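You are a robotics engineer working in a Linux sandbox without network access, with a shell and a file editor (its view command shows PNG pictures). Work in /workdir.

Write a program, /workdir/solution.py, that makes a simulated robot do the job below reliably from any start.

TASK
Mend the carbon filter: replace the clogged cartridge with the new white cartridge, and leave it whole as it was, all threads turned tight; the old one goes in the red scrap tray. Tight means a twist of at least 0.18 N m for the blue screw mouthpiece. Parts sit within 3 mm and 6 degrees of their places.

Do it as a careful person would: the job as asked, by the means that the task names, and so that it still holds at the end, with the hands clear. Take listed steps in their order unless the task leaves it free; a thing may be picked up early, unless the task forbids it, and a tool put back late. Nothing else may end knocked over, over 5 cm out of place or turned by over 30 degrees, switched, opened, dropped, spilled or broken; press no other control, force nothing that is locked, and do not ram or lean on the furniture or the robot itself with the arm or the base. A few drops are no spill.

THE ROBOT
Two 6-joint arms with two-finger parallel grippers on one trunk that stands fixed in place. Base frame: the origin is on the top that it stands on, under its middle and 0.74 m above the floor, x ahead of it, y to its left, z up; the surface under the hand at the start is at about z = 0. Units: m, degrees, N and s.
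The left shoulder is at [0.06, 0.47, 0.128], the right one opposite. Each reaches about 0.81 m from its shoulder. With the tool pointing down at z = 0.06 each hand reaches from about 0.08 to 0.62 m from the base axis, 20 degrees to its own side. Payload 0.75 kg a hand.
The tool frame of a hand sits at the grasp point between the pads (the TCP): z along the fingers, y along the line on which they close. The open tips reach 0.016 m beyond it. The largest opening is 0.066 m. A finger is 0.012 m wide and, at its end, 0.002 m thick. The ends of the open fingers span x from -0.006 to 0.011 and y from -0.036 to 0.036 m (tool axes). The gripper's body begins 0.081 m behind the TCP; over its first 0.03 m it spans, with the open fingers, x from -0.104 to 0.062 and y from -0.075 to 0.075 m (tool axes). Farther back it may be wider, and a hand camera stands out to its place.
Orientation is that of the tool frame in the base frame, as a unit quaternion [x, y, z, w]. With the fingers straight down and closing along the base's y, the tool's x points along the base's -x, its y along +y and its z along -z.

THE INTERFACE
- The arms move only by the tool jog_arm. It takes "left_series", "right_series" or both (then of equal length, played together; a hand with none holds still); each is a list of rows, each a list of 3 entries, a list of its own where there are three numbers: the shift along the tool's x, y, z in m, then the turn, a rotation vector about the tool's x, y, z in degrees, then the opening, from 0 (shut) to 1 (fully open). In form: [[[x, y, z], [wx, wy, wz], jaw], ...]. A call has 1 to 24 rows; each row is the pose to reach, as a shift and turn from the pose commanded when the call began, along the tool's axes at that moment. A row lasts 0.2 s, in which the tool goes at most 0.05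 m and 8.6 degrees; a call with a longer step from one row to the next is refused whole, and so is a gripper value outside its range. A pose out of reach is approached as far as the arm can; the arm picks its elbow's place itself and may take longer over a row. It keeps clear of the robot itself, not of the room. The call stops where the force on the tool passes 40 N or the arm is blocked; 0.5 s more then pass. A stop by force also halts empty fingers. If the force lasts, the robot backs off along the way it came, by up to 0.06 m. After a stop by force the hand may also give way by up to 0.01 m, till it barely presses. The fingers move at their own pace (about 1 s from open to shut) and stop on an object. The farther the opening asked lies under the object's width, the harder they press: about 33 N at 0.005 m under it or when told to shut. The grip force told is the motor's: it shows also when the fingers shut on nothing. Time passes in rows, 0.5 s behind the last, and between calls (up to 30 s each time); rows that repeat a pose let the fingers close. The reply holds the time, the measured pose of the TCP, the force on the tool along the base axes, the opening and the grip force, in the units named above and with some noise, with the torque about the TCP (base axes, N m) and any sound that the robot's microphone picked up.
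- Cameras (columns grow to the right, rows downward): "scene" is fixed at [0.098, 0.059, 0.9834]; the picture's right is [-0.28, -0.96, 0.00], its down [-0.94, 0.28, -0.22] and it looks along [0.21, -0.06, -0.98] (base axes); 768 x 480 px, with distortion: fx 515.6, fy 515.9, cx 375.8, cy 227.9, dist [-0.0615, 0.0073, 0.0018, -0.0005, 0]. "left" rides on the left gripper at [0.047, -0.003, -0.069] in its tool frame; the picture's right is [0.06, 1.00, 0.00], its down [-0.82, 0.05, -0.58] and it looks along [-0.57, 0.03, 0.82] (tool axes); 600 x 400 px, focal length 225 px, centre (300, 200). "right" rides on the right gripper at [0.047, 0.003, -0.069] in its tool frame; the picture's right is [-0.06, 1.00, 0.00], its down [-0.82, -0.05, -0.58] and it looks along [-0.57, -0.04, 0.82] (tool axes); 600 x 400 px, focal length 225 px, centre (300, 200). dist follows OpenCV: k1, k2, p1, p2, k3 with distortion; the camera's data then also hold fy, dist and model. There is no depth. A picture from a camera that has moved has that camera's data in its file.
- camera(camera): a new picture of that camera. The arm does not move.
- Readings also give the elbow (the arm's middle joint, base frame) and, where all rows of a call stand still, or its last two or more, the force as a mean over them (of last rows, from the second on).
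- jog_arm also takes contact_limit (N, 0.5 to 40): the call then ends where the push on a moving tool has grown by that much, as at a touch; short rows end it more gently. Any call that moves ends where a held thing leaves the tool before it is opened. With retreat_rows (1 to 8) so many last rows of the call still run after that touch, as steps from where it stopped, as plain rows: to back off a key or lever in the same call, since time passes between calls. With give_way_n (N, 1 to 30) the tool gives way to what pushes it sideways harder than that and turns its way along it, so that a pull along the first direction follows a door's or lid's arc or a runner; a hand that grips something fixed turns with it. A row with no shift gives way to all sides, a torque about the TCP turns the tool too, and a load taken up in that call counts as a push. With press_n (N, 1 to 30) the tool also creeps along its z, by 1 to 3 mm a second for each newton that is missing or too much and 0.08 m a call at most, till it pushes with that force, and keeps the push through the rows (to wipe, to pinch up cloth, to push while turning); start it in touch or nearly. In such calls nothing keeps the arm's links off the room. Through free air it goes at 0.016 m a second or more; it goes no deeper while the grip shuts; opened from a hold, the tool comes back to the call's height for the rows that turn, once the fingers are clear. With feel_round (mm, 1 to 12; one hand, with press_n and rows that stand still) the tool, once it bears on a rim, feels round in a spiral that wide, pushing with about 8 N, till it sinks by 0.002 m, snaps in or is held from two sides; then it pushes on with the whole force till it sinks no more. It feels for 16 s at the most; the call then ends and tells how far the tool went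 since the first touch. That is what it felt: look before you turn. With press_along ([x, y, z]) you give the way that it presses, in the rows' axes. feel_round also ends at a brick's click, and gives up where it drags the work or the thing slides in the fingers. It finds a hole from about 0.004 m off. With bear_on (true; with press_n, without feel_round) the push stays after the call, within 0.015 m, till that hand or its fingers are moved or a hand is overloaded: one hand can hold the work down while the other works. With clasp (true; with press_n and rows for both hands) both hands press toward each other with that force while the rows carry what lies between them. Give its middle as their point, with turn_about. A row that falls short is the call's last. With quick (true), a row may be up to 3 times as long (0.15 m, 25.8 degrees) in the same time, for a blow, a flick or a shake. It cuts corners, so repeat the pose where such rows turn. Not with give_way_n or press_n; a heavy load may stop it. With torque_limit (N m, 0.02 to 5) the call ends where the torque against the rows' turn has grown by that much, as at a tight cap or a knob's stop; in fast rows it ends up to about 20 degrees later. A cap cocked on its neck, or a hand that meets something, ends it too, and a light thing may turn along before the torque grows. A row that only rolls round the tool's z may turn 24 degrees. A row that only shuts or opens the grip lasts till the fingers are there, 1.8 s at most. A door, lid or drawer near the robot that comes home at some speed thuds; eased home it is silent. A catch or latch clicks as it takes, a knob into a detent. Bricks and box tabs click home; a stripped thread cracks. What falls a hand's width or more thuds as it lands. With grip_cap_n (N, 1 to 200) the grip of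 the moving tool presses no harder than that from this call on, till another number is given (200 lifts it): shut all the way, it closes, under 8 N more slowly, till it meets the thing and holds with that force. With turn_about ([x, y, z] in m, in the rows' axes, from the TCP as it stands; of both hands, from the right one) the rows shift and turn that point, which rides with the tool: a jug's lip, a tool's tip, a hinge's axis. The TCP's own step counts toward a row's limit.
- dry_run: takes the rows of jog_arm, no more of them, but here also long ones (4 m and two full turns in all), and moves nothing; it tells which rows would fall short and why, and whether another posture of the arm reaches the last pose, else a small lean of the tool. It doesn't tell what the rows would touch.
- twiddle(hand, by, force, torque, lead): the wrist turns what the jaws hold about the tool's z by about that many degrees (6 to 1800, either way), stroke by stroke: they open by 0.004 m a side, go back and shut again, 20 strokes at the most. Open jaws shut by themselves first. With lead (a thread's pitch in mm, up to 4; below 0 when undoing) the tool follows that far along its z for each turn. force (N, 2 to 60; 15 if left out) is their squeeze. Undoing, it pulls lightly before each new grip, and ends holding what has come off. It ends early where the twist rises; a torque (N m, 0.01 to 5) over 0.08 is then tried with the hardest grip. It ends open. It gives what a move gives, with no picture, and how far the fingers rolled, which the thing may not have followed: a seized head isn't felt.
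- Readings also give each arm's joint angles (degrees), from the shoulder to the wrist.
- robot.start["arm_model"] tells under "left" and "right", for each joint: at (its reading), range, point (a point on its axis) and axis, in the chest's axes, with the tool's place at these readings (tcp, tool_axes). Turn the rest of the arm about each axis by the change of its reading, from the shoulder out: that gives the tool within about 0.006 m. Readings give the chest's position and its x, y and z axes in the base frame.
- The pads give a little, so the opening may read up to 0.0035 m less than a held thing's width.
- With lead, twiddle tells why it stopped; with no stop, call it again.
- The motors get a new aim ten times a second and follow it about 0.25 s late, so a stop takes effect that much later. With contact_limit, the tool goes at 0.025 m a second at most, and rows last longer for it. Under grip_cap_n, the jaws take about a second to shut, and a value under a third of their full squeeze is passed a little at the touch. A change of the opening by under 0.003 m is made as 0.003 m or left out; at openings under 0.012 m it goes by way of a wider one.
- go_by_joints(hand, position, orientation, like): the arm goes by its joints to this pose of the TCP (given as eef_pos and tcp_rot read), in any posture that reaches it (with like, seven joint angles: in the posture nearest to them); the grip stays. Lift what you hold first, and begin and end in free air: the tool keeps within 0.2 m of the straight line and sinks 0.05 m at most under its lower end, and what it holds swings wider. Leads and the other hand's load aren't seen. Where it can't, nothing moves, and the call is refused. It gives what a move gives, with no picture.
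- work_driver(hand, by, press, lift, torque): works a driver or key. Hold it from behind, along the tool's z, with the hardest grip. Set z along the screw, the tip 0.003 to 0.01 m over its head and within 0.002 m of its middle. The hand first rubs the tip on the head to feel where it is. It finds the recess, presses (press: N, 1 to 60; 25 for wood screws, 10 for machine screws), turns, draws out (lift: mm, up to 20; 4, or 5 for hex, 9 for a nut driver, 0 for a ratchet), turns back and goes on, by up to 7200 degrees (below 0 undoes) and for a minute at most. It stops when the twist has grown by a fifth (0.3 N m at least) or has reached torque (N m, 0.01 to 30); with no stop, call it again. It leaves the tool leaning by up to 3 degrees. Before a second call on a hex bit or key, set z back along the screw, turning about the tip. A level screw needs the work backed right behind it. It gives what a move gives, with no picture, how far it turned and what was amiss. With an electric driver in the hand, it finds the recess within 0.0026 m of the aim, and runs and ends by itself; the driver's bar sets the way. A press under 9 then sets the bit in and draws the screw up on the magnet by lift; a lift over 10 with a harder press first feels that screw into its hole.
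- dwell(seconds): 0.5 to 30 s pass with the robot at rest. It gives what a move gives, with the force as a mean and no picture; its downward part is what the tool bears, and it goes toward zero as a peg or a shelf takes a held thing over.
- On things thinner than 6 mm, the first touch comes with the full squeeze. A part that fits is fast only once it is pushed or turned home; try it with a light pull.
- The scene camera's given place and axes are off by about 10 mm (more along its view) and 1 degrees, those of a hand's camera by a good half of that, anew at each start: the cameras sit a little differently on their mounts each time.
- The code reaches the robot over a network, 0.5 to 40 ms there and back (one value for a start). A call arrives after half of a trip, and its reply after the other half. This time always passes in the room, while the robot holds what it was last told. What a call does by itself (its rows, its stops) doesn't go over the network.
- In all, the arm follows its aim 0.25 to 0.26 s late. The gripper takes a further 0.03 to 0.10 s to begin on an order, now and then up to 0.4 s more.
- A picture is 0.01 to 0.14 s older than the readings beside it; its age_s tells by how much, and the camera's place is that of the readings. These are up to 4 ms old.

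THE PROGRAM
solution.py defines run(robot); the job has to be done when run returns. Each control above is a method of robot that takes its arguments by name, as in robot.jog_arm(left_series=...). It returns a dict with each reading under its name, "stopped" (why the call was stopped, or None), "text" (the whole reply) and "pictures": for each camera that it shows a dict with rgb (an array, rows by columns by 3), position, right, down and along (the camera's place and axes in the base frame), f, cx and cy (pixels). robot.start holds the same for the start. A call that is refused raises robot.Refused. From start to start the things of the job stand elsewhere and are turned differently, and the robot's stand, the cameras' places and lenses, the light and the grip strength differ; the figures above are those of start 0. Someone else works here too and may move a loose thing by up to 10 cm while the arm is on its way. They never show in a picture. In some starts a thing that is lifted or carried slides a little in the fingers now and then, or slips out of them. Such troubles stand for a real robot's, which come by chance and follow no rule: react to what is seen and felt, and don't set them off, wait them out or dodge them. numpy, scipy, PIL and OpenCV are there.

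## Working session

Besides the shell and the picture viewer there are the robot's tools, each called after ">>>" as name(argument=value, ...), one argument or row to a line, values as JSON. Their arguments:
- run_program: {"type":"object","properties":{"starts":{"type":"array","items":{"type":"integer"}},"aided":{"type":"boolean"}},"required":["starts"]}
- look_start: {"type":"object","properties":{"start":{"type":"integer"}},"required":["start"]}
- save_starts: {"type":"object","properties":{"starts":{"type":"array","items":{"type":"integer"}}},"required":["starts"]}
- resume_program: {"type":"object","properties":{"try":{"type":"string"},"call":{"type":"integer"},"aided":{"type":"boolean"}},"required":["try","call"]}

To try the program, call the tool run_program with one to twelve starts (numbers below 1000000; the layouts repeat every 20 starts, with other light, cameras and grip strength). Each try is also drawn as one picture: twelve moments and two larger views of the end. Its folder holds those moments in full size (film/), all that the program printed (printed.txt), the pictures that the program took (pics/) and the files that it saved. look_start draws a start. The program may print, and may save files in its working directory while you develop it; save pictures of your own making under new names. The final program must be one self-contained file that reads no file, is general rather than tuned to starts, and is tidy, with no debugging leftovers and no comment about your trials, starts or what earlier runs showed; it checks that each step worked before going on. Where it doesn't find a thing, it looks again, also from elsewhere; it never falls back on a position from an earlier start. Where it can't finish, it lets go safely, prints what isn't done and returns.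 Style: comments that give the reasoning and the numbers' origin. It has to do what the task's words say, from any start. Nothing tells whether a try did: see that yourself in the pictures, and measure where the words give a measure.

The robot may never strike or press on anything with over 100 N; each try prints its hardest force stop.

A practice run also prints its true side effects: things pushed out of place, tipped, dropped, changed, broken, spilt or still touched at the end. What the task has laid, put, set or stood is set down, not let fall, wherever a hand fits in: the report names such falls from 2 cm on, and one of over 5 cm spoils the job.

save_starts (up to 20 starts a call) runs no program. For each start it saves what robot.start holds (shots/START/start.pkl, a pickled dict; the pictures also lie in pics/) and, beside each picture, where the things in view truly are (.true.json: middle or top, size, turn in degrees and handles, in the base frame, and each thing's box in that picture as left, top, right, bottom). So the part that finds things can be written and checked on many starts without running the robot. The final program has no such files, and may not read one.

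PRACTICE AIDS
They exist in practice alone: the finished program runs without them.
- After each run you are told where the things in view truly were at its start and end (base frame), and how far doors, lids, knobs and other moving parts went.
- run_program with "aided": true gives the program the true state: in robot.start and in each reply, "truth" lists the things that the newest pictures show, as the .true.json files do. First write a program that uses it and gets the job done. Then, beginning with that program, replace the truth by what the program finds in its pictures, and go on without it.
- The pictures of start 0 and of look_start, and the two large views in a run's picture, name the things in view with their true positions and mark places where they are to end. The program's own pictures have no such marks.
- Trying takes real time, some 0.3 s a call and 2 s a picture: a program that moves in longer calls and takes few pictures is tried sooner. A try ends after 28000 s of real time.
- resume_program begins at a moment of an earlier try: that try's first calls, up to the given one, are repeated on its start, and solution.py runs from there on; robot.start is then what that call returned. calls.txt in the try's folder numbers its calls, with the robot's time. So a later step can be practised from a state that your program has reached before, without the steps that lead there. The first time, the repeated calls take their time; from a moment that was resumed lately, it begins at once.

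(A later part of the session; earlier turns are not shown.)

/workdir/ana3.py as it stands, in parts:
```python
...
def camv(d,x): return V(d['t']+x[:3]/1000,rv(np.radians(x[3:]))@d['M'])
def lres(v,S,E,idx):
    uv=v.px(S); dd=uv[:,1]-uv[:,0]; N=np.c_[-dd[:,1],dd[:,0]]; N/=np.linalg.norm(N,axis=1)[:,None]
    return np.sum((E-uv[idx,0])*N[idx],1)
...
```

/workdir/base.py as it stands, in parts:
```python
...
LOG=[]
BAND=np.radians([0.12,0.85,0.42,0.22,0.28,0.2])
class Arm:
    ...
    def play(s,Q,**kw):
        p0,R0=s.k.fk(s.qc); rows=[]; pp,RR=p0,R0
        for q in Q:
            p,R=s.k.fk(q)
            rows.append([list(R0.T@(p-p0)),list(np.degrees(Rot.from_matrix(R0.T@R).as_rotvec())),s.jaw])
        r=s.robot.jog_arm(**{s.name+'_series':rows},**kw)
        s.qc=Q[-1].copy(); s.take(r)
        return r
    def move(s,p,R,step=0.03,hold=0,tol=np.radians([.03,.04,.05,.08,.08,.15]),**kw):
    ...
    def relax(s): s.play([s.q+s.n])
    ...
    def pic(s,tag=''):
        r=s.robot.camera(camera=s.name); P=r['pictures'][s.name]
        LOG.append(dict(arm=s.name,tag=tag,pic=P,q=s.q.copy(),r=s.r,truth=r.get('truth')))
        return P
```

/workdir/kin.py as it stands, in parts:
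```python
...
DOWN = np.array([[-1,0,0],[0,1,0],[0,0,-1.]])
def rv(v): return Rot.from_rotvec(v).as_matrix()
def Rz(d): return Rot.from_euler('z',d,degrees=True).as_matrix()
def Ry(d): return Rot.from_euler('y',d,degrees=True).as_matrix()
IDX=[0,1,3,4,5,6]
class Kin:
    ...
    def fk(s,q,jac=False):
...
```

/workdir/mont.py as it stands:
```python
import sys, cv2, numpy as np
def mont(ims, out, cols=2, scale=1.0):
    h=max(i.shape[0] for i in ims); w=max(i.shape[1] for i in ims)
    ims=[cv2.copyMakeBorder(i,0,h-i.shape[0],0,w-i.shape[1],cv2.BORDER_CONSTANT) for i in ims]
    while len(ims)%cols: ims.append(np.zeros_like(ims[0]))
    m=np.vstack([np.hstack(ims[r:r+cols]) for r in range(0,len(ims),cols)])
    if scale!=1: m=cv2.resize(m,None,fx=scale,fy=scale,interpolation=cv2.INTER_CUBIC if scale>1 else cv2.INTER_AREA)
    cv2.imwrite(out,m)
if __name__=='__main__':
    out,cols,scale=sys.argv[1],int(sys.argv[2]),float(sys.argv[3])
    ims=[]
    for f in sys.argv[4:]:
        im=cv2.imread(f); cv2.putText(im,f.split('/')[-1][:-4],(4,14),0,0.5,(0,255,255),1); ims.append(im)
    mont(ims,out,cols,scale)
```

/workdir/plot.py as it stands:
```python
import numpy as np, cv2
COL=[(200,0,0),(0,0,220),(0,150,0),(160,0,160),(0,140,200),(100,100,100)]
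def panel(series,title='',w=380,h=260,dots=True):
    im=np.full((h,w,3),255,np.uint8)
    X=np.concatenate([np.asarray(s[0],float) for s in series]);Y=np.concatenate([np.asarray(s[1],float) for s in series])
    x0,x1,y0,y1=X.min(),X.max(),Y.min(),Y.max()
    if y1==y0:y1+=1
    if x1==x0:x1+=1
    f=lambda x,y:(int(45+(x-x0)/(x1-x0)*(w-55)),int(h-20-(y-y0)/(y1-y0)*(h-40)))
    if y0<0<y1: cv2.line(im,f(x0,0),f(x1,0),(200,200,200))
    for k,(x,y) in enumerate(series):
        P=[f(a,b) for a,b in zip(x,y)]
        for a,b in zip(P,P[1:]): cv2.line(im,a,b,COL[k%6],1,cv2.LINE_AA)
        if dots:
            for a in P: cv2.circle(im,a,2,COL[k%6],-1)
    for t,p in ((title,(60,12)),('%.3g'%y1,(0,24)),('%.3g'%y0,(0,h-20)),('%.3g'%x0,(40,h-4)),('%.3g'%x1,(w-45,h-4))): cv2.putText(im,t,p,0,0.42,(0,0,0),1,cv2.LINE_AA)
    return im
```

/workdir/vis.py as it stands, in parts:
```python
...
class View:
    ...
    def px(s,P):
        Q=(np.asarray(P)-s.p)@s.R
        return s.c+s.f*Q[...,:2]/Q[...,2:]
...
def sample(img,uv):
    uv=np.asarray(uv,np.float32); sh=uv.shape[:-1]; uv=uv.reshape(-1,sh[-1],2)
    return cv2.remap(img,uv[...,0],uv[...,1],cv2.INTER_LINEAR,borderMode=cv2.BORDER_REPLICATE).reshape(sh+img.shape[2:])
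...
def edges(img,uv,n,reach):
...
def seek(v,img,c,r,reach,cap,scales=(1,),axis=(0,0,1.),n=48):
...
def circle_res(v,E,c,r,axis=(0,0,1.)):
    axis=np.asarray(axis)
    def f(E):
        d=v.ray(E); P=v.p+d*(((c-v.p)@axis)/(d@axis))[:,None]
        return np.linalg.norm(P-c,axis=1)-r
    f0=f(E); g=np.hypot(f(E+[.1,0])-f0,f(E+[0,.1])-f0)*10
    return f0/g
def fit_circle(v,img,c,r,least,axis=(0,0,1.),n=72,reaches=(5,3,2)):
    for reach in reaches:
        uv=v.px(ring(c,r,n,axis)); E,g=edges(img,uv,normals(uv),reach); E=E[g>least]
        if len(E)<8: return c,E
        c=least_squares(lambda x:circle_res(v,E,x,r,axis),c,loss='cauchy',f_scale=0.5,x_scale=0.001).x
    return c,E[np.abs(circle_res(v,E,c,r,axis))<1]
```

View /workdir/v/m.png

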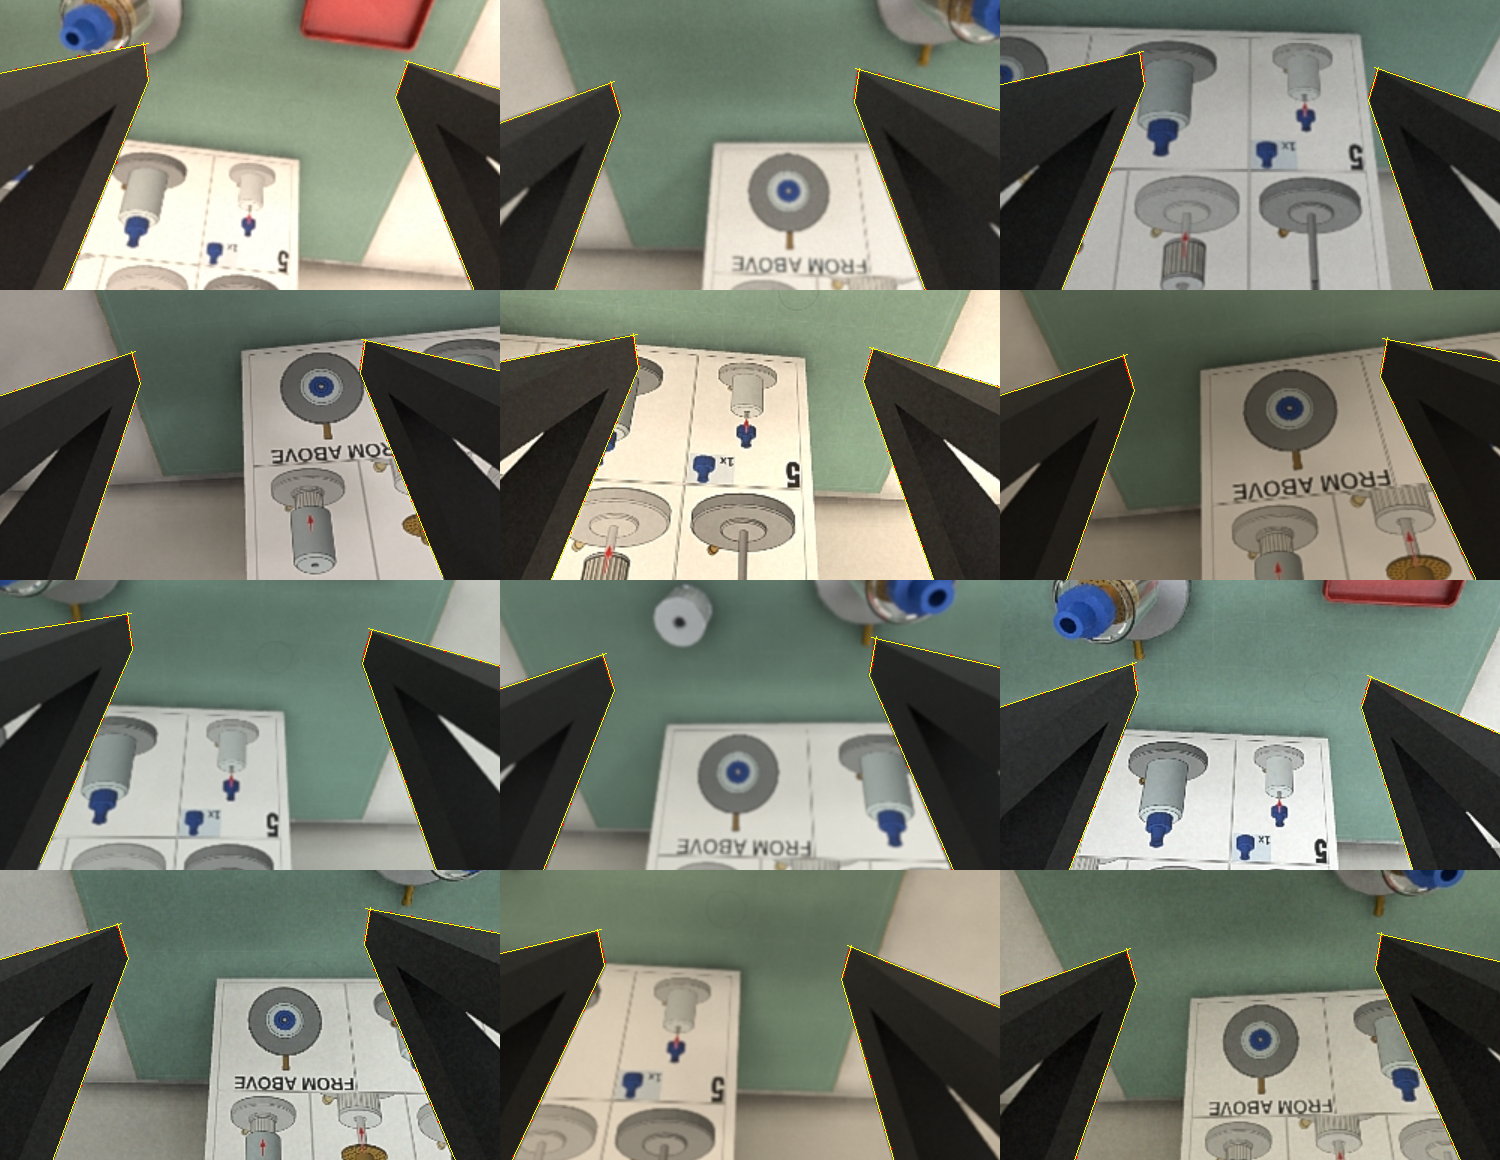

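```bash
cd /workdir; cat >> ana3.py <<'EOF'
D=[d for d in D if d['sc']>0.7]
for d in D: d['x'][2]-=16.3
def segs(T):
    A=[T[0],.033,.016];B=[T[1],.033,.016];C=[T[2],T[3],-.035];Dd=[T[0],T[4],.016];E=[T[5],T[6],-.03]
    S=np.array([[E,Dd],[A,B],[B,C]])
    return np.r_[S,S[:,::-1]*[1,-1,1]]
T=np.array([.0104,-.0002,-.009,.034,.033,.021,.05])
from scipy.sparse import lil_matrix
def res(z):
    S=segs(z[:7]/1000); X=z[7:].reshape(-1,6)
    return np.concatenate([np.r_[lres(camv(d,x),S,d['E'],d['idx']),x[:3]/10,x[3:]/1.5] for d,x in zip(D,X)])
z=np.r_[T*1000,np.concatenate([d['x'] for d in D])]
for i in range(8):
    r=res(z); w=1/np.sqrt(1+(r/.5)**2) if i>1 else np.ones(len(r))
    J=np.array([(res(z+1e-4*e)-r)/1e-4 for e in np.eye(len(z))]).T
    z=z-np.linalg.lstsq(J*w[:,None],r*w,rcond=None)[0]
print(z[:7].round(2),np.median(np.abs(res(z))))
X=z[7:].reshape(-1,6)
for arm in ('left','right'):
    m=[d['arm']==arm for d in D]; print(arm,X[m].mean(0).round(2),X[m].std(0).round(2))
for d,x in zip(D,X):
    if d['s'] in (0,1,4,14): print(d['s'],d['arm'],x.round(2),d['t'].round(4))
EOF
python3 ana3.py | tail -12
```

```text
14 right 0.98 [-1.48  1.1  20.43 -0.78 -0.28 -0.2 ] 0.19 57
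[  9.57  -0.18 -17.73  37.69  34.68  19.26  53.37] 0.08301369706856354
left [-1.05 -1.47  0.01 -0.09 -0.07 -0.3 ] [3.82 2.78 3.91 0.35 0.34 0.39]
right [0.83 1.36 0.75 0.13 0.06 0.24] [3.51 3.42 4.72 0.38 0.44 0.27]
0 left [-4.74 -5.1   4.96  0.34 -0.46 -0.5 ] [ 0.0473 -0.0034 -0.0684]
0 right [1.55 5.06 3.81 0.12 0.21 0.12] [ 0.0476  0.0023 -0.0692]
1 left [ 0.99 -2.83 -3.06  0.37 -0.42 -0.54] [ 0.0474 -0.0024 -0.0681]
1 right [ 1.35 -0.99 -4.81 -0.1  -0.43 -0.21] [ 0.0471  0.0036 -0.0692]
4 left [ 6.61 -1.78  0.86  0.13  0.48 -0.3 ] [ 0.0477 -0.002  -0.0683]
4 right [-3.93  1.51  1.03  0.49 -0.64  0.46] [ 0.0476  0.0037 -0.0691]
14 left [ 0.47 -0.2  -6.55 -0.07  0.05 -0.9 ] [ 0.0471 -0.0035 -0.0684]
14 right [-1.48  2.39  4.   -0.14 -0.33  0.13] [ 0.0479  0.0019 -0.0693]
```

```bash
cd /workdir; cat kin.py base.py > solution.py; cat >> solution.py <<'EOF'
def print(*a): pass
def run(robot):
    A=Arm(robot,'left')
    A.move([0.27,0.15,0.17],Rz(-57)@DOWN)
    O=[]
    for j in (0,1,2,4):
        A.relax()
        for step in (0.03,0.1,0.3):
            if step==0.03:
                q=A.qc.copy(); q[j]+=BAND[j]*0.8; A.play([q])
            for i in range(18):
                q=A.qc.copy(); q[j]+=np.radians(step); A.play([q]); O.append((j,step,A.qc.copy(),A.q.copy(),A.r['left_joint angles']))
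        A.move([0.27,0.15,0.17],Rz(-57)@DOWN)
    pickle.dump(O,open('log.pkl','wb'))
EOF
```

```text
(no output)
```

>>> run_program(
  starts=[0],
)

```text
start 0: the program ran to its end; ended at 167 s after 229 calls; force stops 0; side effects: none; picture: runs/006_start0/film.png
truly, at the start (base frame, m): white cartridge middle [0.273, -0.193, 0.031], turned 171.0 degrees; glass filter dome middle [0.355, 0.052, 0.065], turned -90.0 degrees; blue screw mouthpiece middle [0.355, 0.052, 0.121], turned -90.0 degrees; scrap top [0.315, 0.287, 0.015], turned -90.0 degrees; steel filter foot middle [0.366, 0.052, 0.064], turned -90.0 degrees; red scrap tray middle [0.315, 0.287, 0.02], turned -90.0 degrees; green work board middle [0.465, 0.052, 0.006], turned -90.0 degrees; filter leaflet middle [0.622, 0.052, 0.144], turned -90.0 degrees
truly, at the end (base frame, m): white cartridge middle [0.273, -0.193, 0.031], turned 171.0 degrees; glass filter dome middle [0.355, 0.052, 0.065], turned -90.0 degrees; blue screw mouthpiece middle [0.355, 0.052, 0.121], turned -90.0 degrees; scrap top [0.315, 0.287, 0.015], turned -90.0 degrees; steel filter foot middle [0.366, 0.052, 0.064], turned -90.0 degrees; red scrap tray middle [0.315, 0.287, 0.02], turned -90.0 degrees; green work board middle [0.465, 0.052, 0.006], turned -90.0 degrees; filter leaflet middle [0.622, 0.052, 0.144], turned -90.0 degrees
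```

```bash
cd /workdir; python3 -c "
import pickle, numpy as np
from plot import *; from mont import mont
O=pickle.load(open('runs/006_start0/log.pkl','rb'))
ims=[]
for j in (0,1,2,4):
  for st in (0.03,0.1,0.3):
    o=[x for x in O if x[0]==j and x[1]==st]
    e=np.degrees([x[3]-x[2] for x in o]); 
    ims.append(panel([(range(len(e)),e[:,k]-(e[0,k] if k!=j else 0)) for k in (j,)+tuple(k for k in range(5) if k!=j)],f'j{j} step {st} lag (blue)'))
mont(ims,'v/m.png',3)
"
```

```text
(no output)
```

View /workdir/v/m.png

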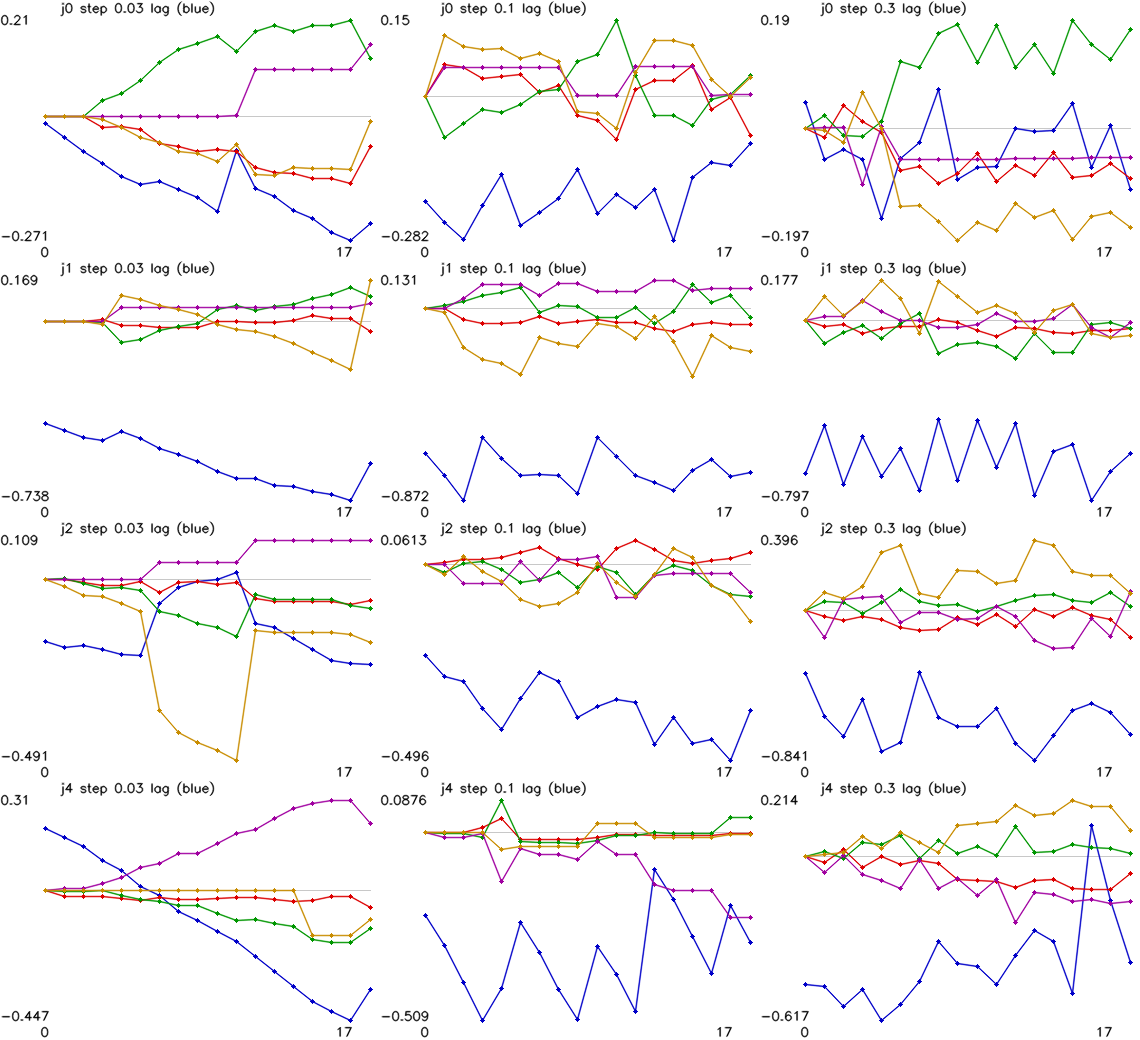

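```bash
cd /workdir; cat kin.py base.py > solution.py; cat >> solution.py <<'EOF'
def print(*a): pass
def run(robot):
    T={t['name']:t for t in robot.start['truth']}
    L=Arm(robot,'left'); Rr=Arm(robot,'right')
    c=np.array(T['glass filter dome']['centre']); c[2]=0
    A,B,sg=(L,Rr,1) if c[1]>0 else (Rr,L,-1)
    B.move([0.22,-0.27*sg,0.25],DOWN)
    u=c-[0.06,0.47*sg,0]; az=np.degrees(np.arctan2(u[1],u[0])); D=np.linalg.norm(u); u/=D; w=np.cross([0,0,1],u)
    def at(rad,tan,z,roll=0,tilt=0,side=0):
        R=rv(u*np.radians(side))@Rz(az)@Ry(-tilt)@Rz(roll)@DOWN
        A.move(c+rad*u+tan*w+[0,0,z],R,hold=2); A.relax(); A.pic(str((rad,tan,z,roll,tilt,side)))
    at(-0.01,0,0.22);at(0,0,0.2);at(0,0,0.17);at(0,0,0.175,60);at(0,0,0.175,120);at(0,0,0.175,0);at(0,0,0.175,-60);at(0,0,0.175,-120)
    at(-0.05,0,0.26);at(-0.05,0,0.17);at(-0.09,0,0.22);at(-0.09,0,0.14);at(-0.1,0,0.09);at(-0.14,0,0.06);at(-0.14,0,0.16)
    at(-0.05,0.08,0.19);at(-0.05,-0.08,0.19);at(-0.03,0,0.19,0,12);at(-0.08,0,0.19,0,25);at(-0.01,0,0.18,0,-12);at(-0.02,0,0.19,0,0,15);at(-0.02,0,0.19,0,0,-15);at(0,0,0.17)
    pickle.dump((robot.start,LOG),open('log.pkl','wb'))
EOF
```

```text
(no output)
```

>>> run_program(
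  starts=[0,1,4,14,3],
  aided=true,
)

```text
start 0: the program ran to its end; ended at 73 s after 70 calls; force stops 0; side effects: none; picture: runs/007_start0/film.png
truly, at the start (base frame, m): white cartridge middle [0.273, -0.193, 0.031], turned 171.0 degrees; glass filter dome middle [0.355, 0.052, 0.065], turned -90.0 degrees; blue screw mouthpiece middle [0.355, 0.052, 0.121], turned -90.0 degrees; scrap top [0.315, 0.287, 0.015], turned -90.0 degrees; steel filter foot middle [0.366, 0.052, 0.064], turned -90.0 degrees; red scrap tray middle [0.315, 0.287, 0.02], turned -90.0 degrees; green work board middle [0.465, 0.052, 0.006], turned -90.0 degrees; filter leaflet middle [0.622, 0.052, 0.144], turned -90.0 degrees
truly, at the end (base frame, m): white cartridge middle [0.273, -0.193, 0.031], turned 171.0 degrees; glass filter dome middle [0.355, 0.052, 0.065], turned -90.0 degrees; blue screw mouthpiece middle [0.355, 0.052, 0.121], turned -90.0 degrees; steel filter foot middle [0.366, 0.052, 0.064], turned -90.0 degrees; green work board middle [0.465, 0.052, 0.006], turned -90.0 degrees; filter leaflet middle [0.622, 0.052, 0.144], turned -90.0 degrees; red scrap tray middle [0.315, 0.287, 0.02], turned -90.0 degrees

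start 1: the program ran to its end; ended at 72 s after 70 calls; force stops 0; side effects: none; picture: runs/007_start1/film.png
truly, at the start (base frame, m): white cartridge middle [0.228, -0.262, 0.031], turned -54.0 degrees; glass filter dome middle [0.255, 0.002, 0.065], turned -90.0 degrees; blue screw mouthpiece middle [0.255, 0.002, 0.121], turned -90.0 degrees; scrap top [0.215, 0.237, 0.015], turned -90.0 degrees; filter leaflet middle [0.522, 0.002, 0.144], turned -90.0 degrees; steel filter foot middle [0.266, 0.002, 0.064], turned -90.0 degrees; green work board middle [0.365, 0.002, 0.006], turned -90.0 degrees; red scrap tray middle [0.215, 0.237, 0.02], turned -90.0 degrees
truly, at the end (base frame, m): white cartridge middle [0.228, -0.262, 0.031], turned -54.0 degrees; glass filter dome middle [0.255, 0.002, 0.065], turned -90.0 degrees; blue screw mouthpiece middle [0.255, 0.002, 0.121], turned -90.0 degrees; steel filter foot middle [0.266, 0.002, 0.064], turned -90.0 degrees; green work board middle [0.365, 0.002, 0.006], turned -90.0 degrees; filter leaflet middle [0.522, 0.002, 0.144], turned -90.0 degrees; red scrap tray middle [0.215, 0.237, 0.02], turned -90.0 degrees

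start 4: the program ran to its end; ended at 73 s after 70 calls; force stops 0; side effects: none; picture: runs/007_start4/film.png
truly, at the start (base frame, m): white cartridge middle [0.25, -0.306, 0.031], turned 14.0 degrees; glass filter dome middle [0.305, -0.048, 0.065], turned -90.0 degrees; blue screw mouthpiece middle [0.305, -0.048, 0.121], turned -90.0 degrees; scrap top [0.265, 0.187, 0.015], turned -90.0 degrees; steel filter foot middle [0.316, -0.048, 0.064], turned -90.0 degrees; red scrap tray middle [0.265, 0.187, 0.02], turned -90.0 degrees; green work board middle [0.415, -0.048, 0.006], turned -90.0 degrees; filter leaflet middle [0.572, -0.048, 0.144], turned -90.0 degrees
truly, at the end (base frame, m): white cartridge middle [0.25, -0.306, 0.031], turned 14.0 degrees; glass filter dome middle [0.305, -0.048, 0.065], turned -90.0 degrees; blue screw mouthpiece middle [0.305, -0.048, 0.121], turned -90.0 degrees; scrap top [0.265, 0.187, 0.015], turned -90.0 degrees; steel filter foot middle [0.316, -0.048, 0.064], turned -90.0 degrees; green work board middle [0.415, -0.048, 0.006], turned -90.0 degrees; red scrap tray middle [0.265, 0.187, 0.02], turned -90.0 degrees; filter leaflet middle [0.572, -0.048, 0.144], turned -90.0 degrees

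start 14: the program ran to its end; ended at 74 s after 70 calls; force stops 0; side effects: none; picture: runs/007_start14/film.png
truly, at the start (base frame, m): white cartridge middle [0.267, -0.275, 0.031], turned -29.0 degrees; glass filter dome middle [0.355, -0.098, 0.065], turned -90.0 degrees; blue screw mouthpiece middle [0.355, -0.098, 0.121], turned -90.0 degrees; scrap top [0.315, 0.137, 0.015], turned -90.0 degrees; steel filter foot middle [0.366, -0.098, 0.064], turned -90.0 degrees; red scrap tray middle [0.315, 0.137, 0.02], turned -90.0 degrees; green work board middle [0.465, -0.098, 0.006], turned -90.0 degrees; filter leaflet middle [0.622, -0.098, 0.144], turned -90.0 degrees
truly, at the end (base frame, m): white cartridge middle [0.267, -0.275, 0.031], turned -29.0 degrees; glass filter dome middle [0.355, -0.098, 0.065], turned -90.0 degrees; blue screw mouthpiece middle [0.355, -0.098, 0.121], turned -90.0 degrees; scrap top [0.315, 0.137, 0.015], turned -90.0 degrees; steel filter foot middle [0.366, -0.098, 0.064], turned -90.0 degrees; green work board middle [0.465, -0.098, 0.006], turned -90.0 degrees; filter leaflet middle [0.622, -0.098, 0.144], turned -90.0 degrees; red scrap tray middle [0.315, 0.137, 0.02], turned -90.0 degrees

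start 3: the program ran to its end; ended at 76 s after 70 calls; force stops 0; side effects: none; picture: runs/007_start3/film.png
truly, at the start (base frame, m): white cartridge middle [0.344, -0.114, 0.031], turned -152.0 degrees; glass filter dome middle [0.305, 0.052, 0.065], turned -90.0 degrees; blue screw mouthpiece middle [0.305, 0.052, 0.121], turned -90.0 degrees; scrap top [0.265, 0.287, 0.015], turned -90.0 degrees; steel filter foot middle [0.316, 0.052, 0.064], turned -90.0 degrees; red scrap tray middle [0.265, 0.287, 0.02], turned -90.0 degrees; green work board middle [0.415, 0.052, 0.006], turned -90.0 degrees; filter leaflet middle [0.572, 0.052, 0.144], turned -90.0 degrees
truly, at the end (base frame, m): white cartridge middle [0.344, -0.114, 0.031], turned -152.0 degrees; glass filter dome middle [0.305, 0.052, 0.065], turned -90.0 degrees; blue screw mouthpiece middle [0.305, 0.052, 0.121], turned -90.0 degrees; scrap top [0.265, 0.287, 0.015], turned -90.0 degrees; steel filter foot middle [0.316, 0.052, 0.064], turned -90.0 degrees; green work board middle [0.415, 0.052, 0.006], turned -90.0 degrees; filter leaflet middle [0.572, 0.052, 0.144], turned -90.0 degrees; red scrap tray middle [0.265, 0.287, 0.02], turned -90.0 degrees
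```

```bash
cd /workdir; sed -i 's/^def rv(v): .*/import cv2\ndef rv(v): return cv2.Rodrigues(np.asarray(v,float))[0]/' kin.py; cat >> vis.py <<'EOF'
class Cam(View):
    def __init__(s,p,R): s.p=p; s.R=R; s.f=225.4; s.c=np.array([299.5,199.5])
FINGER=np.array([[[19.26,53.37,-30],[9.57,34.68,16]],[[9.57,33,16],[-.18,33,16]],[[-.18,33,16],[-17.73,37.69,-35]]])/1000
FINGER=np.r_[FINGER,FINGER[:,::-1]*[1,-1,1]]
def fit_mount(v,t,M):
    cam=lambda x:Cam(t+x[:3]/1000,rv(np.radians(x[3:]))@M)
    def lines(x):
        uv=cam(x).px(FINGER); d=uv[:,1]-uv[:,0]; N=np.c_[-d[:,1],d[:,0]]; N/=np.linalg.norm(N,axis=1)[:,None]
        f=np.linspace(.1,.9,12)[None,:,None]
        return (uv[:,:1]*(1-f)+uv[:,1:]*f).reshape(-1,2),np.repeat(N,12,0)
    best=(-9,)
    g=np.arange(-34,35,2.); G=np.stack(np.meshgrid(g,g),-1).reshape(-1,1,2)
    for dz in range(-12,13,2):
        P,N=lines(np.array([0,0,dz,0,0,0.]))
        sc=np.clip((sample(v.lum,P+G+4*N)-sample(v.lum,P+G-4*N))/.4,-.3,1).mean(1); i=sc.argmax()
        if sc[i]>best[0]: best=(sc[i],P+G[i],N)
    _,P,N=best; x=np.zeros(6)
    for reach in (8,4,2):
        E,g=edges(v.lum,P,N,reach); ok=g>0.1
        def res(x):
            P,N=lines(x); return np.r_[np.sum((E-P)*N,1)[ok],x[:3]/12,x[3:]/1.2]
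        x=least_squares(res,x,loss='soft_l1',f_scale=.4).x; P,N=lines(x)
    return cam(x),np.mean(np.abs(res(x)[:-6])<.7)*ok.mean()
EOF
cat > ana4.py <<'EOF'
import pickle,sys
exec(open('kin.py').read()); exec(open('vis.py').read())
from mont import mont
np.set_printoptions(suppress=True,linewidth=220)
ALL={}
for s in (0,1,4,14,3):
    st,L=pickle.load(open(f'runs/007_start{s}/log.pkl','rb'))
    c=np.array([t for t in st['truth'] if t['name']=='glass filter dome'][0]['centre'])
    arm=L[0]['arm']; k=Kin(st,arm); sg=1 if arm=='left' else -1
    t0=np.array([.0473,-.0028*sg,-.0688]); M0=Rot.from_matrix(np.array([[.06*sg,.9982,0],[-.817,.049*sg,-.5745],[-.5735,.0345*sg,.8185]]).T).as_matrix()
    F=[fit_mount(View(l['pic']),t0,M0) for l in L[:8]]
    print(s,np.round([f[1] for f in F],2),np.std([f[0].p for f in F],0).round(5))
    t=np.median([f[0].p for f in F],0); M=Rot.from_matrix([f[0].R for f in F]).mean().as_matrix()
    def cam(x,q):
        p,R=k.fk(q+np.radians(x[:6])); return Cam(p+[0,0,x[6]/1000]+R@t,R@M)
    O=[]; x=np.zeros(7)
    foot=np.r_[c[:2],0.0255]; tip=np.r_[c[:2],.139]
    def res(x):
        r=[]
        for o in O:
            v=cam(x,o['q']); r+=[circle_res(v,o['E'],foot,0.0546),circle_res(v,o['E2'],tip,.0046)]
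        return np.r_[np.concatenate(r),x[:6]/3,x[6]/3]
    for i,l in enumerate(L):
        v=View(l['pic']); cc=cam(x,l['q']); v.p,v.R=cc.p,cc.R
        far=40 if i==0 else 10
        f1,sc=seek(v,v.green,foot,0.0546,far,0.04,(0.94,0.97,1,1.03,1.06)); f2,E=fit_circle(v,v.green,f1,0.0546,0.02)
        B=np.log(cv2.GaussianBlur(v.rgb[...,2],(0,0),0.7)+10)
        t1,sc2=seek(v,B+np.minimum(cv2.GaussianBlur(v.blue,(0,0),3),0.15)*5,tip,0.0046,far,0.5,(0.9,1,1.1))
        t2,E2=fit_circle(v,B,t1,0.0046,0.15,n=36,reaches=(3,2))
        if len(E2)<30 or sc2<.7: E2=E2[:0]
        if len(E)<25: E=E[:0]
        O.append(dict(q=l['q'],E=E,E2=E2,tag=l['tag']))
        x=least_squares(res,x,loss='soft_l1',f_scale=.5).x
    ALL[s]=(k,t,M,c,O,x)
    print(x.round(2),[(len(o['E']),len(o['E2'])) for o in O])
pickle.dump(ALL,open('ana4.pkl','wb'))
EOF
time python3 ana4.py
cat > ana5.py <<'EOF'
import pickle,sys
exec(open('kin.py').read()); exec(open('vis.py').read())
np.set_printoptions(suppress=True,linewidth=220)
ALL=pickle.load(open('ana4.pkl','rb'))
def grav(k,q):
    p,R,J=k.fk(q,True); pe=p-R[:,2]*0.13-R[:,0]*0.02
    J=J.copy(); Jz=J[2]+np.cross(J[3:].T,pe-p)[:,2]
    return -Jz
for model in ('offsets','+dz','+mount','+sag','+tcprot','+base'):
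  print(model)
  for s,(k,t,M,c,O,x0) in ALL.items():
    for o in O: o['g']=grav(k,o['q'])
    n={'offsets':6,'+dz':7,'+mount':13,'+sag':17,'+tcprot':20,'+base':24}[model]
    def full(z): return np.r_[z[2:],np.zeros(30)]
    def cam(x,o):
        p,R=k.fk(o['q']+np.radians(x[:6]+o['g']*np.r_[0,x[13:17],0]))
        R=rv(np.radians(x[17:20]))@R
        Rb=rv(np.radians([x[20],x[21],0])); p=Rb@(p-k.pts[0])+k.pts[0]+[x[22]/1000,x[23]/1000,0]; R=Rb@R
        return Cam(p+[0,0,x[6]/1000]+R@(t+x[7:10]/1000),R@rv(np.radians(x[10:13]))@M)
    foot=np.r_[c[:2],0.0255]; tip=np.r_[c[:2],.139]
    pri=np.r_[[3]*6,5,[.5]*3,[.2]*3,[5]*4,[3]*3,1,1,3,3][:n]
    def parts(z):
        x=full(z); return [(circle_res(v,o['E'],foot,0.0546+z[0]/1000),circle_res(v,o['E2'],tip,.0046+z[1]/1000)) for o in O for v in [cam(x,o)]]
    res=lambda z:np.r_[np.concatenate([np.r_[a,b] for a,b in parts(z)]),z[2:]/pri*2]
    z=least_squares(res,np.r_[0,0,np.r_[x0,np.zeros(30)][:n]],loss='soft_l1',f_scale=.5).x
    P=parts(z)
    print(' ',s,'rms %.2f %.2f'%tuple(np.sqrt(np.mean(np.concatenate([p[i] for p in P])**2)) for i in (0,1)),z.round(1))
EOF
time python3 ana5.py
```

```text
0 [0.99 0.99 0.99 0.99 0.99 0.99 0.99 0.96] [0.00001 0.00024 0.00007]
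[-1.38 -0.35 -0.23  3.15  1.03  3.64 -2.25] [(53, 36), (51, 36), (43, 36), (48, 36), (31, 36), (49, 36), (43, 36), (47, 36), (54, 36), (51, 36), (53, 36), (50, 36), (46, 0), (45, 0), (49, 36), (52, 0), (54, 0), (50, 36), (50, 36), (43, 36), (45, 36), (44, 36), (44, 36)]
1 [1.   1.   1.   1.   1.   1.   1.   0.99] [0.00007 0.00026 0.00004]
[ 3.11  0.3  -0.27 -5.33 -2.82 -1.26 -2.17] [(56, 36), (48, 36), (39, 36), (48, 36), (43, 36), (54, 36), (55, 36), (48, 36), (53, 36), (50, 36), (52, 36), (52, 36), (44, 0), (40, 0), (51, 36), (50, 0), (56, 0), (35, 36), (52, 36), (54, 36), (49, 36), (50, 36), (42, 36)]
4 [1.   1.   1.   1.   0.94 1.   1.   1.  ] [0.00001 0.00015 0.00004]
[ 0.22  0.55 -0.21 -1.05  0.5  -2.26  3.22] [(55, 36), (50, 36), (43, 36), (51, 36), (47, 36), (48, 36), (42, 36), (45, 36), (55, 36), (51, 36), (54, 36), (55, 36), (46, 0), (39, 0), (55, 36), (55, 0), (53, 0), (50, 36), (55, 36), (56, 36), (49, 36), (46, 36), (46, 36)]
14 [0.99 1.   0.99 1.   0.97 0.99 1.   1.  ] [0.00002 0.00021 0.00003]
[ 1.16  0.86 -0.62 -3.38  0.55 -0.45  3.41] [(54, 0), (55, 36), (51, 36), (49, 36), (47, 36), (55, 36), (51, 36), (47, 36), (54, 36), (50, 36), (52, 36), (58, 36), (47, 0), (45, 0), (54, 36), (54, 0), (51, 0), (50, 36), (55, 36), (55, 36), (48, 36), (46, 36), (52, 36)]
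3 [1.   1.   1.   0.97 1.   1.   1.   0.96] [0.00006 0.00026 0.00004]
[-0.94  0.71  0.24  0.43  0.69 -0.26  7.45] [(57, 0), (57, 36), (48, 36), (55, 36), (51, 33), (48, 36), (47, 36), (52, 36), (55, 36), (49, 36), (53, 36), (52, 36), (45, 0), (42, 0), (57, 36), (51, 0), (52, 0), (50, 36), (52, 36), (59, 36), (42, 36), (49, 36), (49, 36)]
offsets
  0 rms 0.64 0.70 [ 0.7 -0.1 -1.4 -0.5  0.2  3.2  0.8  3.6]
  1 rms 0.82 0.78 [ 0.7 -0.   3.1  0.2  0.1 -5.3 -3.  -1.2]
  4 rms 0.79 1.06 [ 0.1  0.1  0.2  0.3 -0.4 -1.   0.8 -2.2]
  14 rms 0.80 1.30 [ 0.5 -0.   1.1  0.5 -0.8 -3.4  0.9 -0.5]
  3 rms 0.76 1.50 [ 0.  -0.  -0.9  0.2 -0.4  0.4  1.4 -0.2]
+dz
  0 rms 0.64 0.70 [ 0.7 -0.1 -1.4 -0.5  0.2  3.2  0.8  3.6 -0.1]
  1 rms 0.82 0.78 [ 0.7 -0.   3.1  0.2  0.1 -5.3 -3.  -1.2  0.1]
  4 rms 0.76 0.99 [ 0.3  0.1  0.2  0.5 -0.  -1.   0.4 -2.2  4.4]
  14 rms 0.74 1.19 [ 0.7  0.   1.2  0.9 -0.1 -3.4  0.2 -0.4  7.2]
  3 rms 0.71 1.29 [ 0.3 -0.  -1.   0.7  0.5  0.5  0.4 -0.3  9.2]
+mount
  0 rms 0.48 0.42 [ 0.1 -0.1 -1.4 -0.1 -0.4  3.1  1.3  3.7 -2.6 -0.9  0.  -0.5  0.1 -0.1 -0. ]
  1 rms 0.63 0.59 [ 0.  -0.1  3.1  0.6 -0.5 -5.3 -2.5 -1.3 -2.  -0.7  0.1  0.   0.1 -0.2 -0. ]
  4 rms 0.65 0.46 [-0.5 -0.   0.2  0.7 -0.8 -1.1  1.1 -2.2 -1.  -1.7  0.   0.1 -0.   0.1 -0. ]
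  14 rms 0.63 0.64 [-0.2 -0.2  1.1  1.  -1.  -3.4  1.1 -0.5  0.3 -2.  -0.1 -0.3 -0.1  0.1  0. ]
  3 rms 0.65 0.68 [-0.5 -0.2 -0.9  0.7 -0.4  0.3  1.4 -0.2  0.9 -2.5  0.2 -0.7  0.1  0.4 -0. ]
+sag
  0 rms 0.49 0.38 [-0.  -0.2 -1.4 -0.3 -0.7  3.1  1.3  3.6 -2.3 -1.2  0.1 -0.1  0.1 -0.1 -0.   0.4  0.9 -0.1  0.6]
  1 rms 0.63 0.58 [-0.  -0.1  3.1  0.4 -0.7 -5.3 -2.5 -1.3 -2.2 -0.9  0.1 -0.1  0.1 -0.2 -0.   0.4  0.7 -1.3 -1.5]
  4 rms 0.58 0.44 [-0.3  0.   0.2  1.5 -1.3 -1.1  1.3 -2.2 -0.9 -0.8  0.1 -0.1 -0.  -0.1 -0.  -1.6  1.  -3.1 -1.9]
  14 rms 0.57 0.56 [ 0.  -0.1  1.1  2.  -2.  -3.4  1.2 -0.4  1.7 -0.9  0.  -0.1 -0.  -0.1 -0.  -1.9  2.7 -1.9 -4.1]
  3 rms 0.53 0.47 [-0.2 -0.2 -0.9  2.1 -1.7  0.4  1.5 -0.3  2.9 -0.9  0.1 -0.   0.1  0.1 -0.  -2.8  3.7 -3.1 -3.3]
+tcprot
  0 rms 0.46 0.40 [-0.1 -0.2 -1.4  0.1 -0.9  3.3  1.5  3.8 -1.3 -1.4  0.1 -0.1  0.1 -0.  -0.   0.2  1.2  0.1  0.8 -0.1 -0.3 -0.2]
  1 rms 0.53 0.51 [-0.3 -0.2  2.8  1.2 -1.4 -4.5 -1.9 -1.  -0.2 -1.7  0.4 -0.1  0.2 -0.  -0.  -0.1  1.3  0.6 -0.3 -0.4 -1.2 -0.8]
  4 rms 0.55 0.44 [-0.5 -0.   0.1  2.1 -1.8 -0.7  1.8 -2.1  0.3 -1.3 -0.1 -0.1 -0.1  0.   0.  -1.9  1.4 -2.2 -1.3  0.3 -0.6  0.3]
  14 rms 0.55 0.55 [-0.1 -0.1  1.   2.4 -2.4 -3.   1.6 -0.4  2.7 -1.4 -0.1 -0.  -0.1 -0.   0.  -2.1  3.1 -1.  -3.8  0.1 -0.6  0.3]
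  3 rms 0.50 0.46 [-0.3 -0.2 -1.   2.7 -2.2  0.6  2.   0.   4.  -1.4  0.1  0.   0.1  0.1 -0.  -3.2  4.1 -2.3 -2.9 -0.3 -0.5 -0.4]
+base
  0 rms 0.46 0.39 [-0.2 -0.2 -1.4 -0.2 -0.7  3.2  1.8  3.7 -2.5 -1.7  0.2 -0.1  0.1 -0.  -0.   0.8  0.5  1.2  1.7 -0.4 -0.3 -0.1 -0.  -0.2  0.8 -1.2]
  1 rms 0.48 0.40 [-0.3 -0.2  2.7  0.7 -0.7 -4.8 -1.8 -1.3 -3.1 -1.5  0.3 -0.1  0.1 -0.1 -0.   0.8  0.2  1.1 -0.1 -0.6 -0.3 -0.5 -0.2 -0.7  0.2 -2. ]
  4 rms 0.54 0.37 [-0.5 -0.  -0.   1.9 -1.2 -0.9  1.9 -2.2 -1.9 -1.4 -0.  -0.1 -0.  -0.  -0.  -0.7  0.4 -0.8 -0.4  0.4 -0.2  0.2  0.6 -0.7  0.5  2.5]
  14 rms 0.47 0.46 [-0.1 -0.1  0.7  1.1 -0.7 -3.2  1.5 -0.5 -2.1 -1.2 -0.1 -0.1 -0.1 -0.1  0.   0.5  0.6  1.7 -1.8  0.1 -0.   0.1  0.7 -0.9  0.7  5.7]
  3 rms 0.44 0.35 [-0.5 -0.2 -1.3  0.9 -0.7  0.7  2.5  0.  -1.  -1.7  0.2 -0.   0.1  0.1 -0.  -0.3  1.3  1.  -0.1 -0.4 -0.7 -0.4 -0.5 -0.2  0.8 -5.6]
real	0m15.340s
user	0m20.446s
sys	0m0.116s

real	0m39.883s
user	1m15.630s
sys	0m0.036s
```

```bash
cd /workdir; cat > lib.py <<'EOF'
import numpy as np, cv2, pickle
from scipy.optimize import least_squares
from scipy.spatial.transform import Rotation as Rot
UP=np.array([0,0,1.]); DOWN=np.diag([-1.,1,-1])
def rv(v): return cv2.Rodrigues(np.asarray(v,float))[0]
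def rotvec(R): return Rot.from_matrix(R).as_rotvec()
def Rz(d): return rv([0,0,np.radians(d)])
def Ry(d): return rv([0,np.radians(d),0])
LOGF=open('log.txt','w')
def log(*a):
    with np.printoptions(suppress=True,precision=4,linewidth=200): print(*a,file=LOGF,flush=True)
EOF
sed -n '/^IDX/,$p' kin.py >> lib.py
sed -e '/^import cv2/d' -e '/^from scipy/d' vis.py | sed 's/^FINGER=np.r_/FINGER[...,0]-=0.0013\nFINGER=np.r_/' >> lib.py
cat >> lib.py <<'EOF'
BAND=np.radians([0.12,0.8,0.45,0.22,0.3,0.2])
FOOT_R,FOOT_Z,BORE_R,TIP_Z=0.0546,0.0255,0.0045,0.139
PICS=[]
class Arm:
    def __init__(s, robot, name):
        s.robot=robot; s.name=name; s.k=Kin(robot.start,name); s.side=1 if name=='left' else -1
        s.jaw=1.0; s.q=s.k.q0; s.x=np.zeros(7); sg=s.side
        s.t=np.array([.0473,-.0028*sg,-.0688]); s.M=Rot.from_matrix(np.array([[.06*sg,.9982,0],[-.817,.049*sg,-.5745],[-.5735,.0345*sg,.8185]]).T).as_matrix()
        s.base=s.k.pts[0]*[1,1,0]
        s.take(robot.start); s.qc=s.q.copy(); s.n=np.zeros(6)
    def fk(s,q,x=None):
        x=s.x if x is None else x
        p,R=s.k.fk(q+np.radians(x[:6])); return p+UP*x[6]/1000,R
    def ik(s,p,R,q):
        d=np.radians(s.x[:6]); return s.k.ik(p-UP*s.x[6]/1000,R,q+d)-d
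    def take(s,r):
        s.r=r
        s.q=s.k.ik(np.array(r[s.name+'_eef_pos']), Rot.from_quat(r[s.name+'_tcp_rot']).as_matrix(),np.radians(np.array(r[s.name+'_joint angles'])[IDX]))
        s.p,s.R=s.fk(s.q); s.width=r[s.name+'_grip_width']; s.force=np.array(r[s.name+'_wrist_force'])
    def play(s,Q,**kw):
        p0,R0=s.k.fk(s.qc); rows=[]
        for q in Q:
            p,R=s.k.fk(q)
            rows.append([list(R0.T@(p-p0)),list(np.degrees(rotvec(R0.T@R))),s.jaw])
        r=s.robot.jog_arm(**{s.name+'_series':rows},**kw)
        s.qc=Q[-1].copy(); s.take(r)
        if r['stopped']: log('STOP',r['stopped'])
        return r
    def move(s,p,R,step=0.03,hold=1,tol=np.radians([.08,.12,.12,.12,.12,.2]),**kw):
        p=np.array(p,float)
        w=rotvec(R@s.R.T)
        n=int(max(1,np.ceil(np.linalg.norm(p-s.p)/step),np.ceil(np.degrees(np.linalg.norm(w))/6.5)))
        q=s.q; q0=q.copy(); Q=[]; sg=np.zeros(6); ref=q.copy()
        for k in range(1,n+1):
            q=s.ik(s.p+(p-s.p)*k/n,rv(w*k/n)@s.R,q)
            go=np.abs(q-ref)>tol
            sg[go]=np.sign(q-ref)[go]; ref[go]=q[go]
            lag=s.n+sg*BAND
            if k==1 and n>1: Q.append(q0+lag)
            Q.append(ref+lag)
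        Q+=[Q[-1]]*hold
        while Q:
            r=s.play(Q[:24],**kw); Q=Q[24:]
            if r['stopped']: return r
        s.n+=np.where(sg!=0,0.6*(s.qc-s.q-sg*BAND-s.n),0)
        return r
    def relax(s): s.play([s.q+s.n])
    def go(s,p,R,tol=0.002,**kw):
        for i in range(4):
            s.move(p,R,**kw)
            if np.linalg.norm(s.p[:2]-p[:2])<tol and abs(s.p[2]-p[2])<1.5*tol: break
        s.relax()
    def settle(s,p,R,tol=0.0003,ztol=0.001):
        p=np.array(p,float); s.go(p,R,tol=0.0015); H=[]
        for i in range(16):
            e=p-s.p; H.append((e*1000).round(1).tolist())
            if np.linalg.norm(e[:2])<tol and abs(e[2])<ztol: break
            J=s.k.fk(s.q+np.radians(s.x[:6]),True)[2]
            w=BAND*[1,1,1,.7,.7,1]
            W=np.array([1,1,.5,.03,.03,.01])
            A=J*W[:,None]*w
            u=np.linalg.solve(A.T@A+2e-8*np.eye(6),A.T@(np.r_[e,rotvec(R@s.R.T)]*W))
            push=np.clip(5*u*w/BAND,-1,1)*BAND*[1.2,.7,.8,.8,.8,.8]
            s.play([s.q+s.n+push]*6)
        s.relax()
        log('settle',len(H),H[0],H[len(H)//2],((p-s.p)*1000).round(1),np.degrees(np.linalg.norm(rotvec(R@s.R.T))).round(2))
    def grip(s,jaw,**kw):
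        s.jaw=jaw; r=s.play([s.qc],**kw); log('grip',jaw,s.width,r[s.name+'_grasp_force']); return r
    def look(s,tag=''):
        r=s.robot.camera(camera=s.name); v=View(r['pictures'][s.name])
        v.p,v.R=s.p+s.R@s.t,s.R@s.M; v.q=s.q.copy(); s.truth={t['name']:t for t in r.get('truth',[])}
        PICS.append(dict(tag=tag,arm=s.name,pic=r['pictures'][s.name],p=v.p,R=v.R,tcp=s.p,tR=s.R,q=v.q,truth=s.truth,width=s.width))
        return v
    def aim(s,c,roll=0,tilt=0):
        u=c-s.base; return Rz(np.degrees(np.arctan2(u[1],u[0])))@Ry(-tilt)@Rz(roll)@DOWN
def calibrate(A,c):
    c=np.r_[c[:2],0]; u=(c-A.base)/np.linalg.norm(c-A.base); w=np.cross(UP,u); O=[]; z=np.zeros(15)
    def cam(z,q):
        p,R=A.fk(q,z[:7]); return Cam(p+R@(t+z[9:12]/1000),R@rv(np.radians(z[12:15]))@M)
    def res(z):
        r=[z[:6]/1.5,z[6:9]/[2,8,8],z[9:12]/.3,z[12:15]/.1]; cc=c+np.r_[z[7:9],0]/1000
        for q,E,E2 in O:
            v=cam(z,q); r+=[circle_res(v,E,cc+UP*FOOT_Z,FOOT_R),circle_res(v,E2,cc+UP*TIP_Z,BORE_R)]
        return np.concatenate(r)
    for rad,tan,h,roll,tilt in [(-.03,0,.2,0,0),(-.05,0,.23,0,0),(-.03,.04,.18,0,0),(-.07,0,.19,0,20),(-.09,0,.15,0,0),(-.03,-.04,.18,0,0),(-.005,0,.172,-70,0),(-.005,0,.172,70,0),(0,0,.165,0,0)]:
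        cc=c+np.r_[z[7:9],0]/1000
        A.go(cc+rad*u+tan*w+UP*h,A.aim(cc,roll,tilt),tol=0.01); v=A.look('cal')
        if not O:
            m,good=fit_mount(v,A.t,A.M); t,M=m.p,m.R; log('mount',t,good); k=cam(z,A.q); v.p,v.R=k.p,k.R
        far=12 if O else 45
        f1,sc=seek(v,v.green,cc+UP*FOOT_Z,FOOT_R,far,0.04,(0.94,0.97,1,1.03,1.06)); _,E=fit_circle(v,v.green,f1,FOOT_R,0.02)
        B=np.log(cv2.GaussianBlur(v.rgb[...,2],(0,0),0.7)+10)
        t1,sc2=seek(v,B+np.minimum(cv2.GaussianBlur(v.blue,(0,0),3),0.15)*5,cc+UP*TIP_Z,BORE_R,far,0.5,(0.9,1,1.1))
        _,E2=fit_circle(v,B,t1,BORE_R,0.15,n=36,reaches=(3,2))
        if len(E2)<30 or sc2<.7: E2=E2[:0]
        if len(E)<25: E=E[:0]
        O.append((A.q.copy(),E,E2))
        z=least_squares(res,z,loss='soft_l1',f_scale=.5,max_nfev=15).x
        A.x=z[:7]; A.t=t+z[9:12]/1000; A.M=rv(np.radians(z[12:15]))@M; A.take(A.r)
    log('cal',z.round(2),[(len(o[1]),len(o[2])) for o in O],res(z)[15:].std())
    return c+np.r_[z[7:9],0]/1000
def say(r,*names):
    log('  truth',[(t['name'][:9],t['centre'],t['yaw'],t['tilt']) for t in r.get('truth',[]) if 'centre' in t and not any(k in t['name'] for k in ('board','leaflet','tray'))])
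def text(r,arm): log('  |'+' | '.join(l for l in r['text'].split('\n') if not l.startswith(('chest','left_' if arm=='right' else 'right_')) and 'elbow' not in l))
EOF
cat > exp.py <<'EOF'
def run(robot):
  try:
    T={t['name']:t for t in robot.start['truth']}
    L=Arm(robot,'left'); Rr=Arm(robot,'right')
    c=np.array(T['glass filter dome']['centre']); c[2]=0
    A,B=(L,Rr) if c[1]>0 else (Rr,L)
    B.move([0.22,0.27*B.side,0.25],DOWN)
    c=calibrate(A,c)
    R=A.aim(c)
    A.grip(0.7)
    A.settle(c+UP*0.16,R); A.look('above')
    A.settle(c+UP*0.1215,R); A.look('around')
    cb=c.copy(); u=(cb-B.base)/np.linalg.norm(cb-B.base)
    B.go(cb-0.13*u+UP*0.16,B.aim(cb,0,45),tol=0.01); B.go(cb-0.11*u+UP*0.09,B.aim(cb,0,45),tol=0.01); B.look('side')
    for i in range(4):
        r=robot.twiddle(hand=A.name,by=-360,lead=-1.5,force=20); text(r,A.name); A.take(r); log('pos',(A.p-c)*1000)
        B.look('tw'); say(dict(truth=list(B.truth.values())))
        if 'come off' in r['text'] or 'came off' in r['text']: break
    A.look('end')
  finally:
    pickle.dump(PICS,open('pics.pkl','wb'))
EOF
cat lib.py exp.py > solution.py
```

```text
(no output)
```

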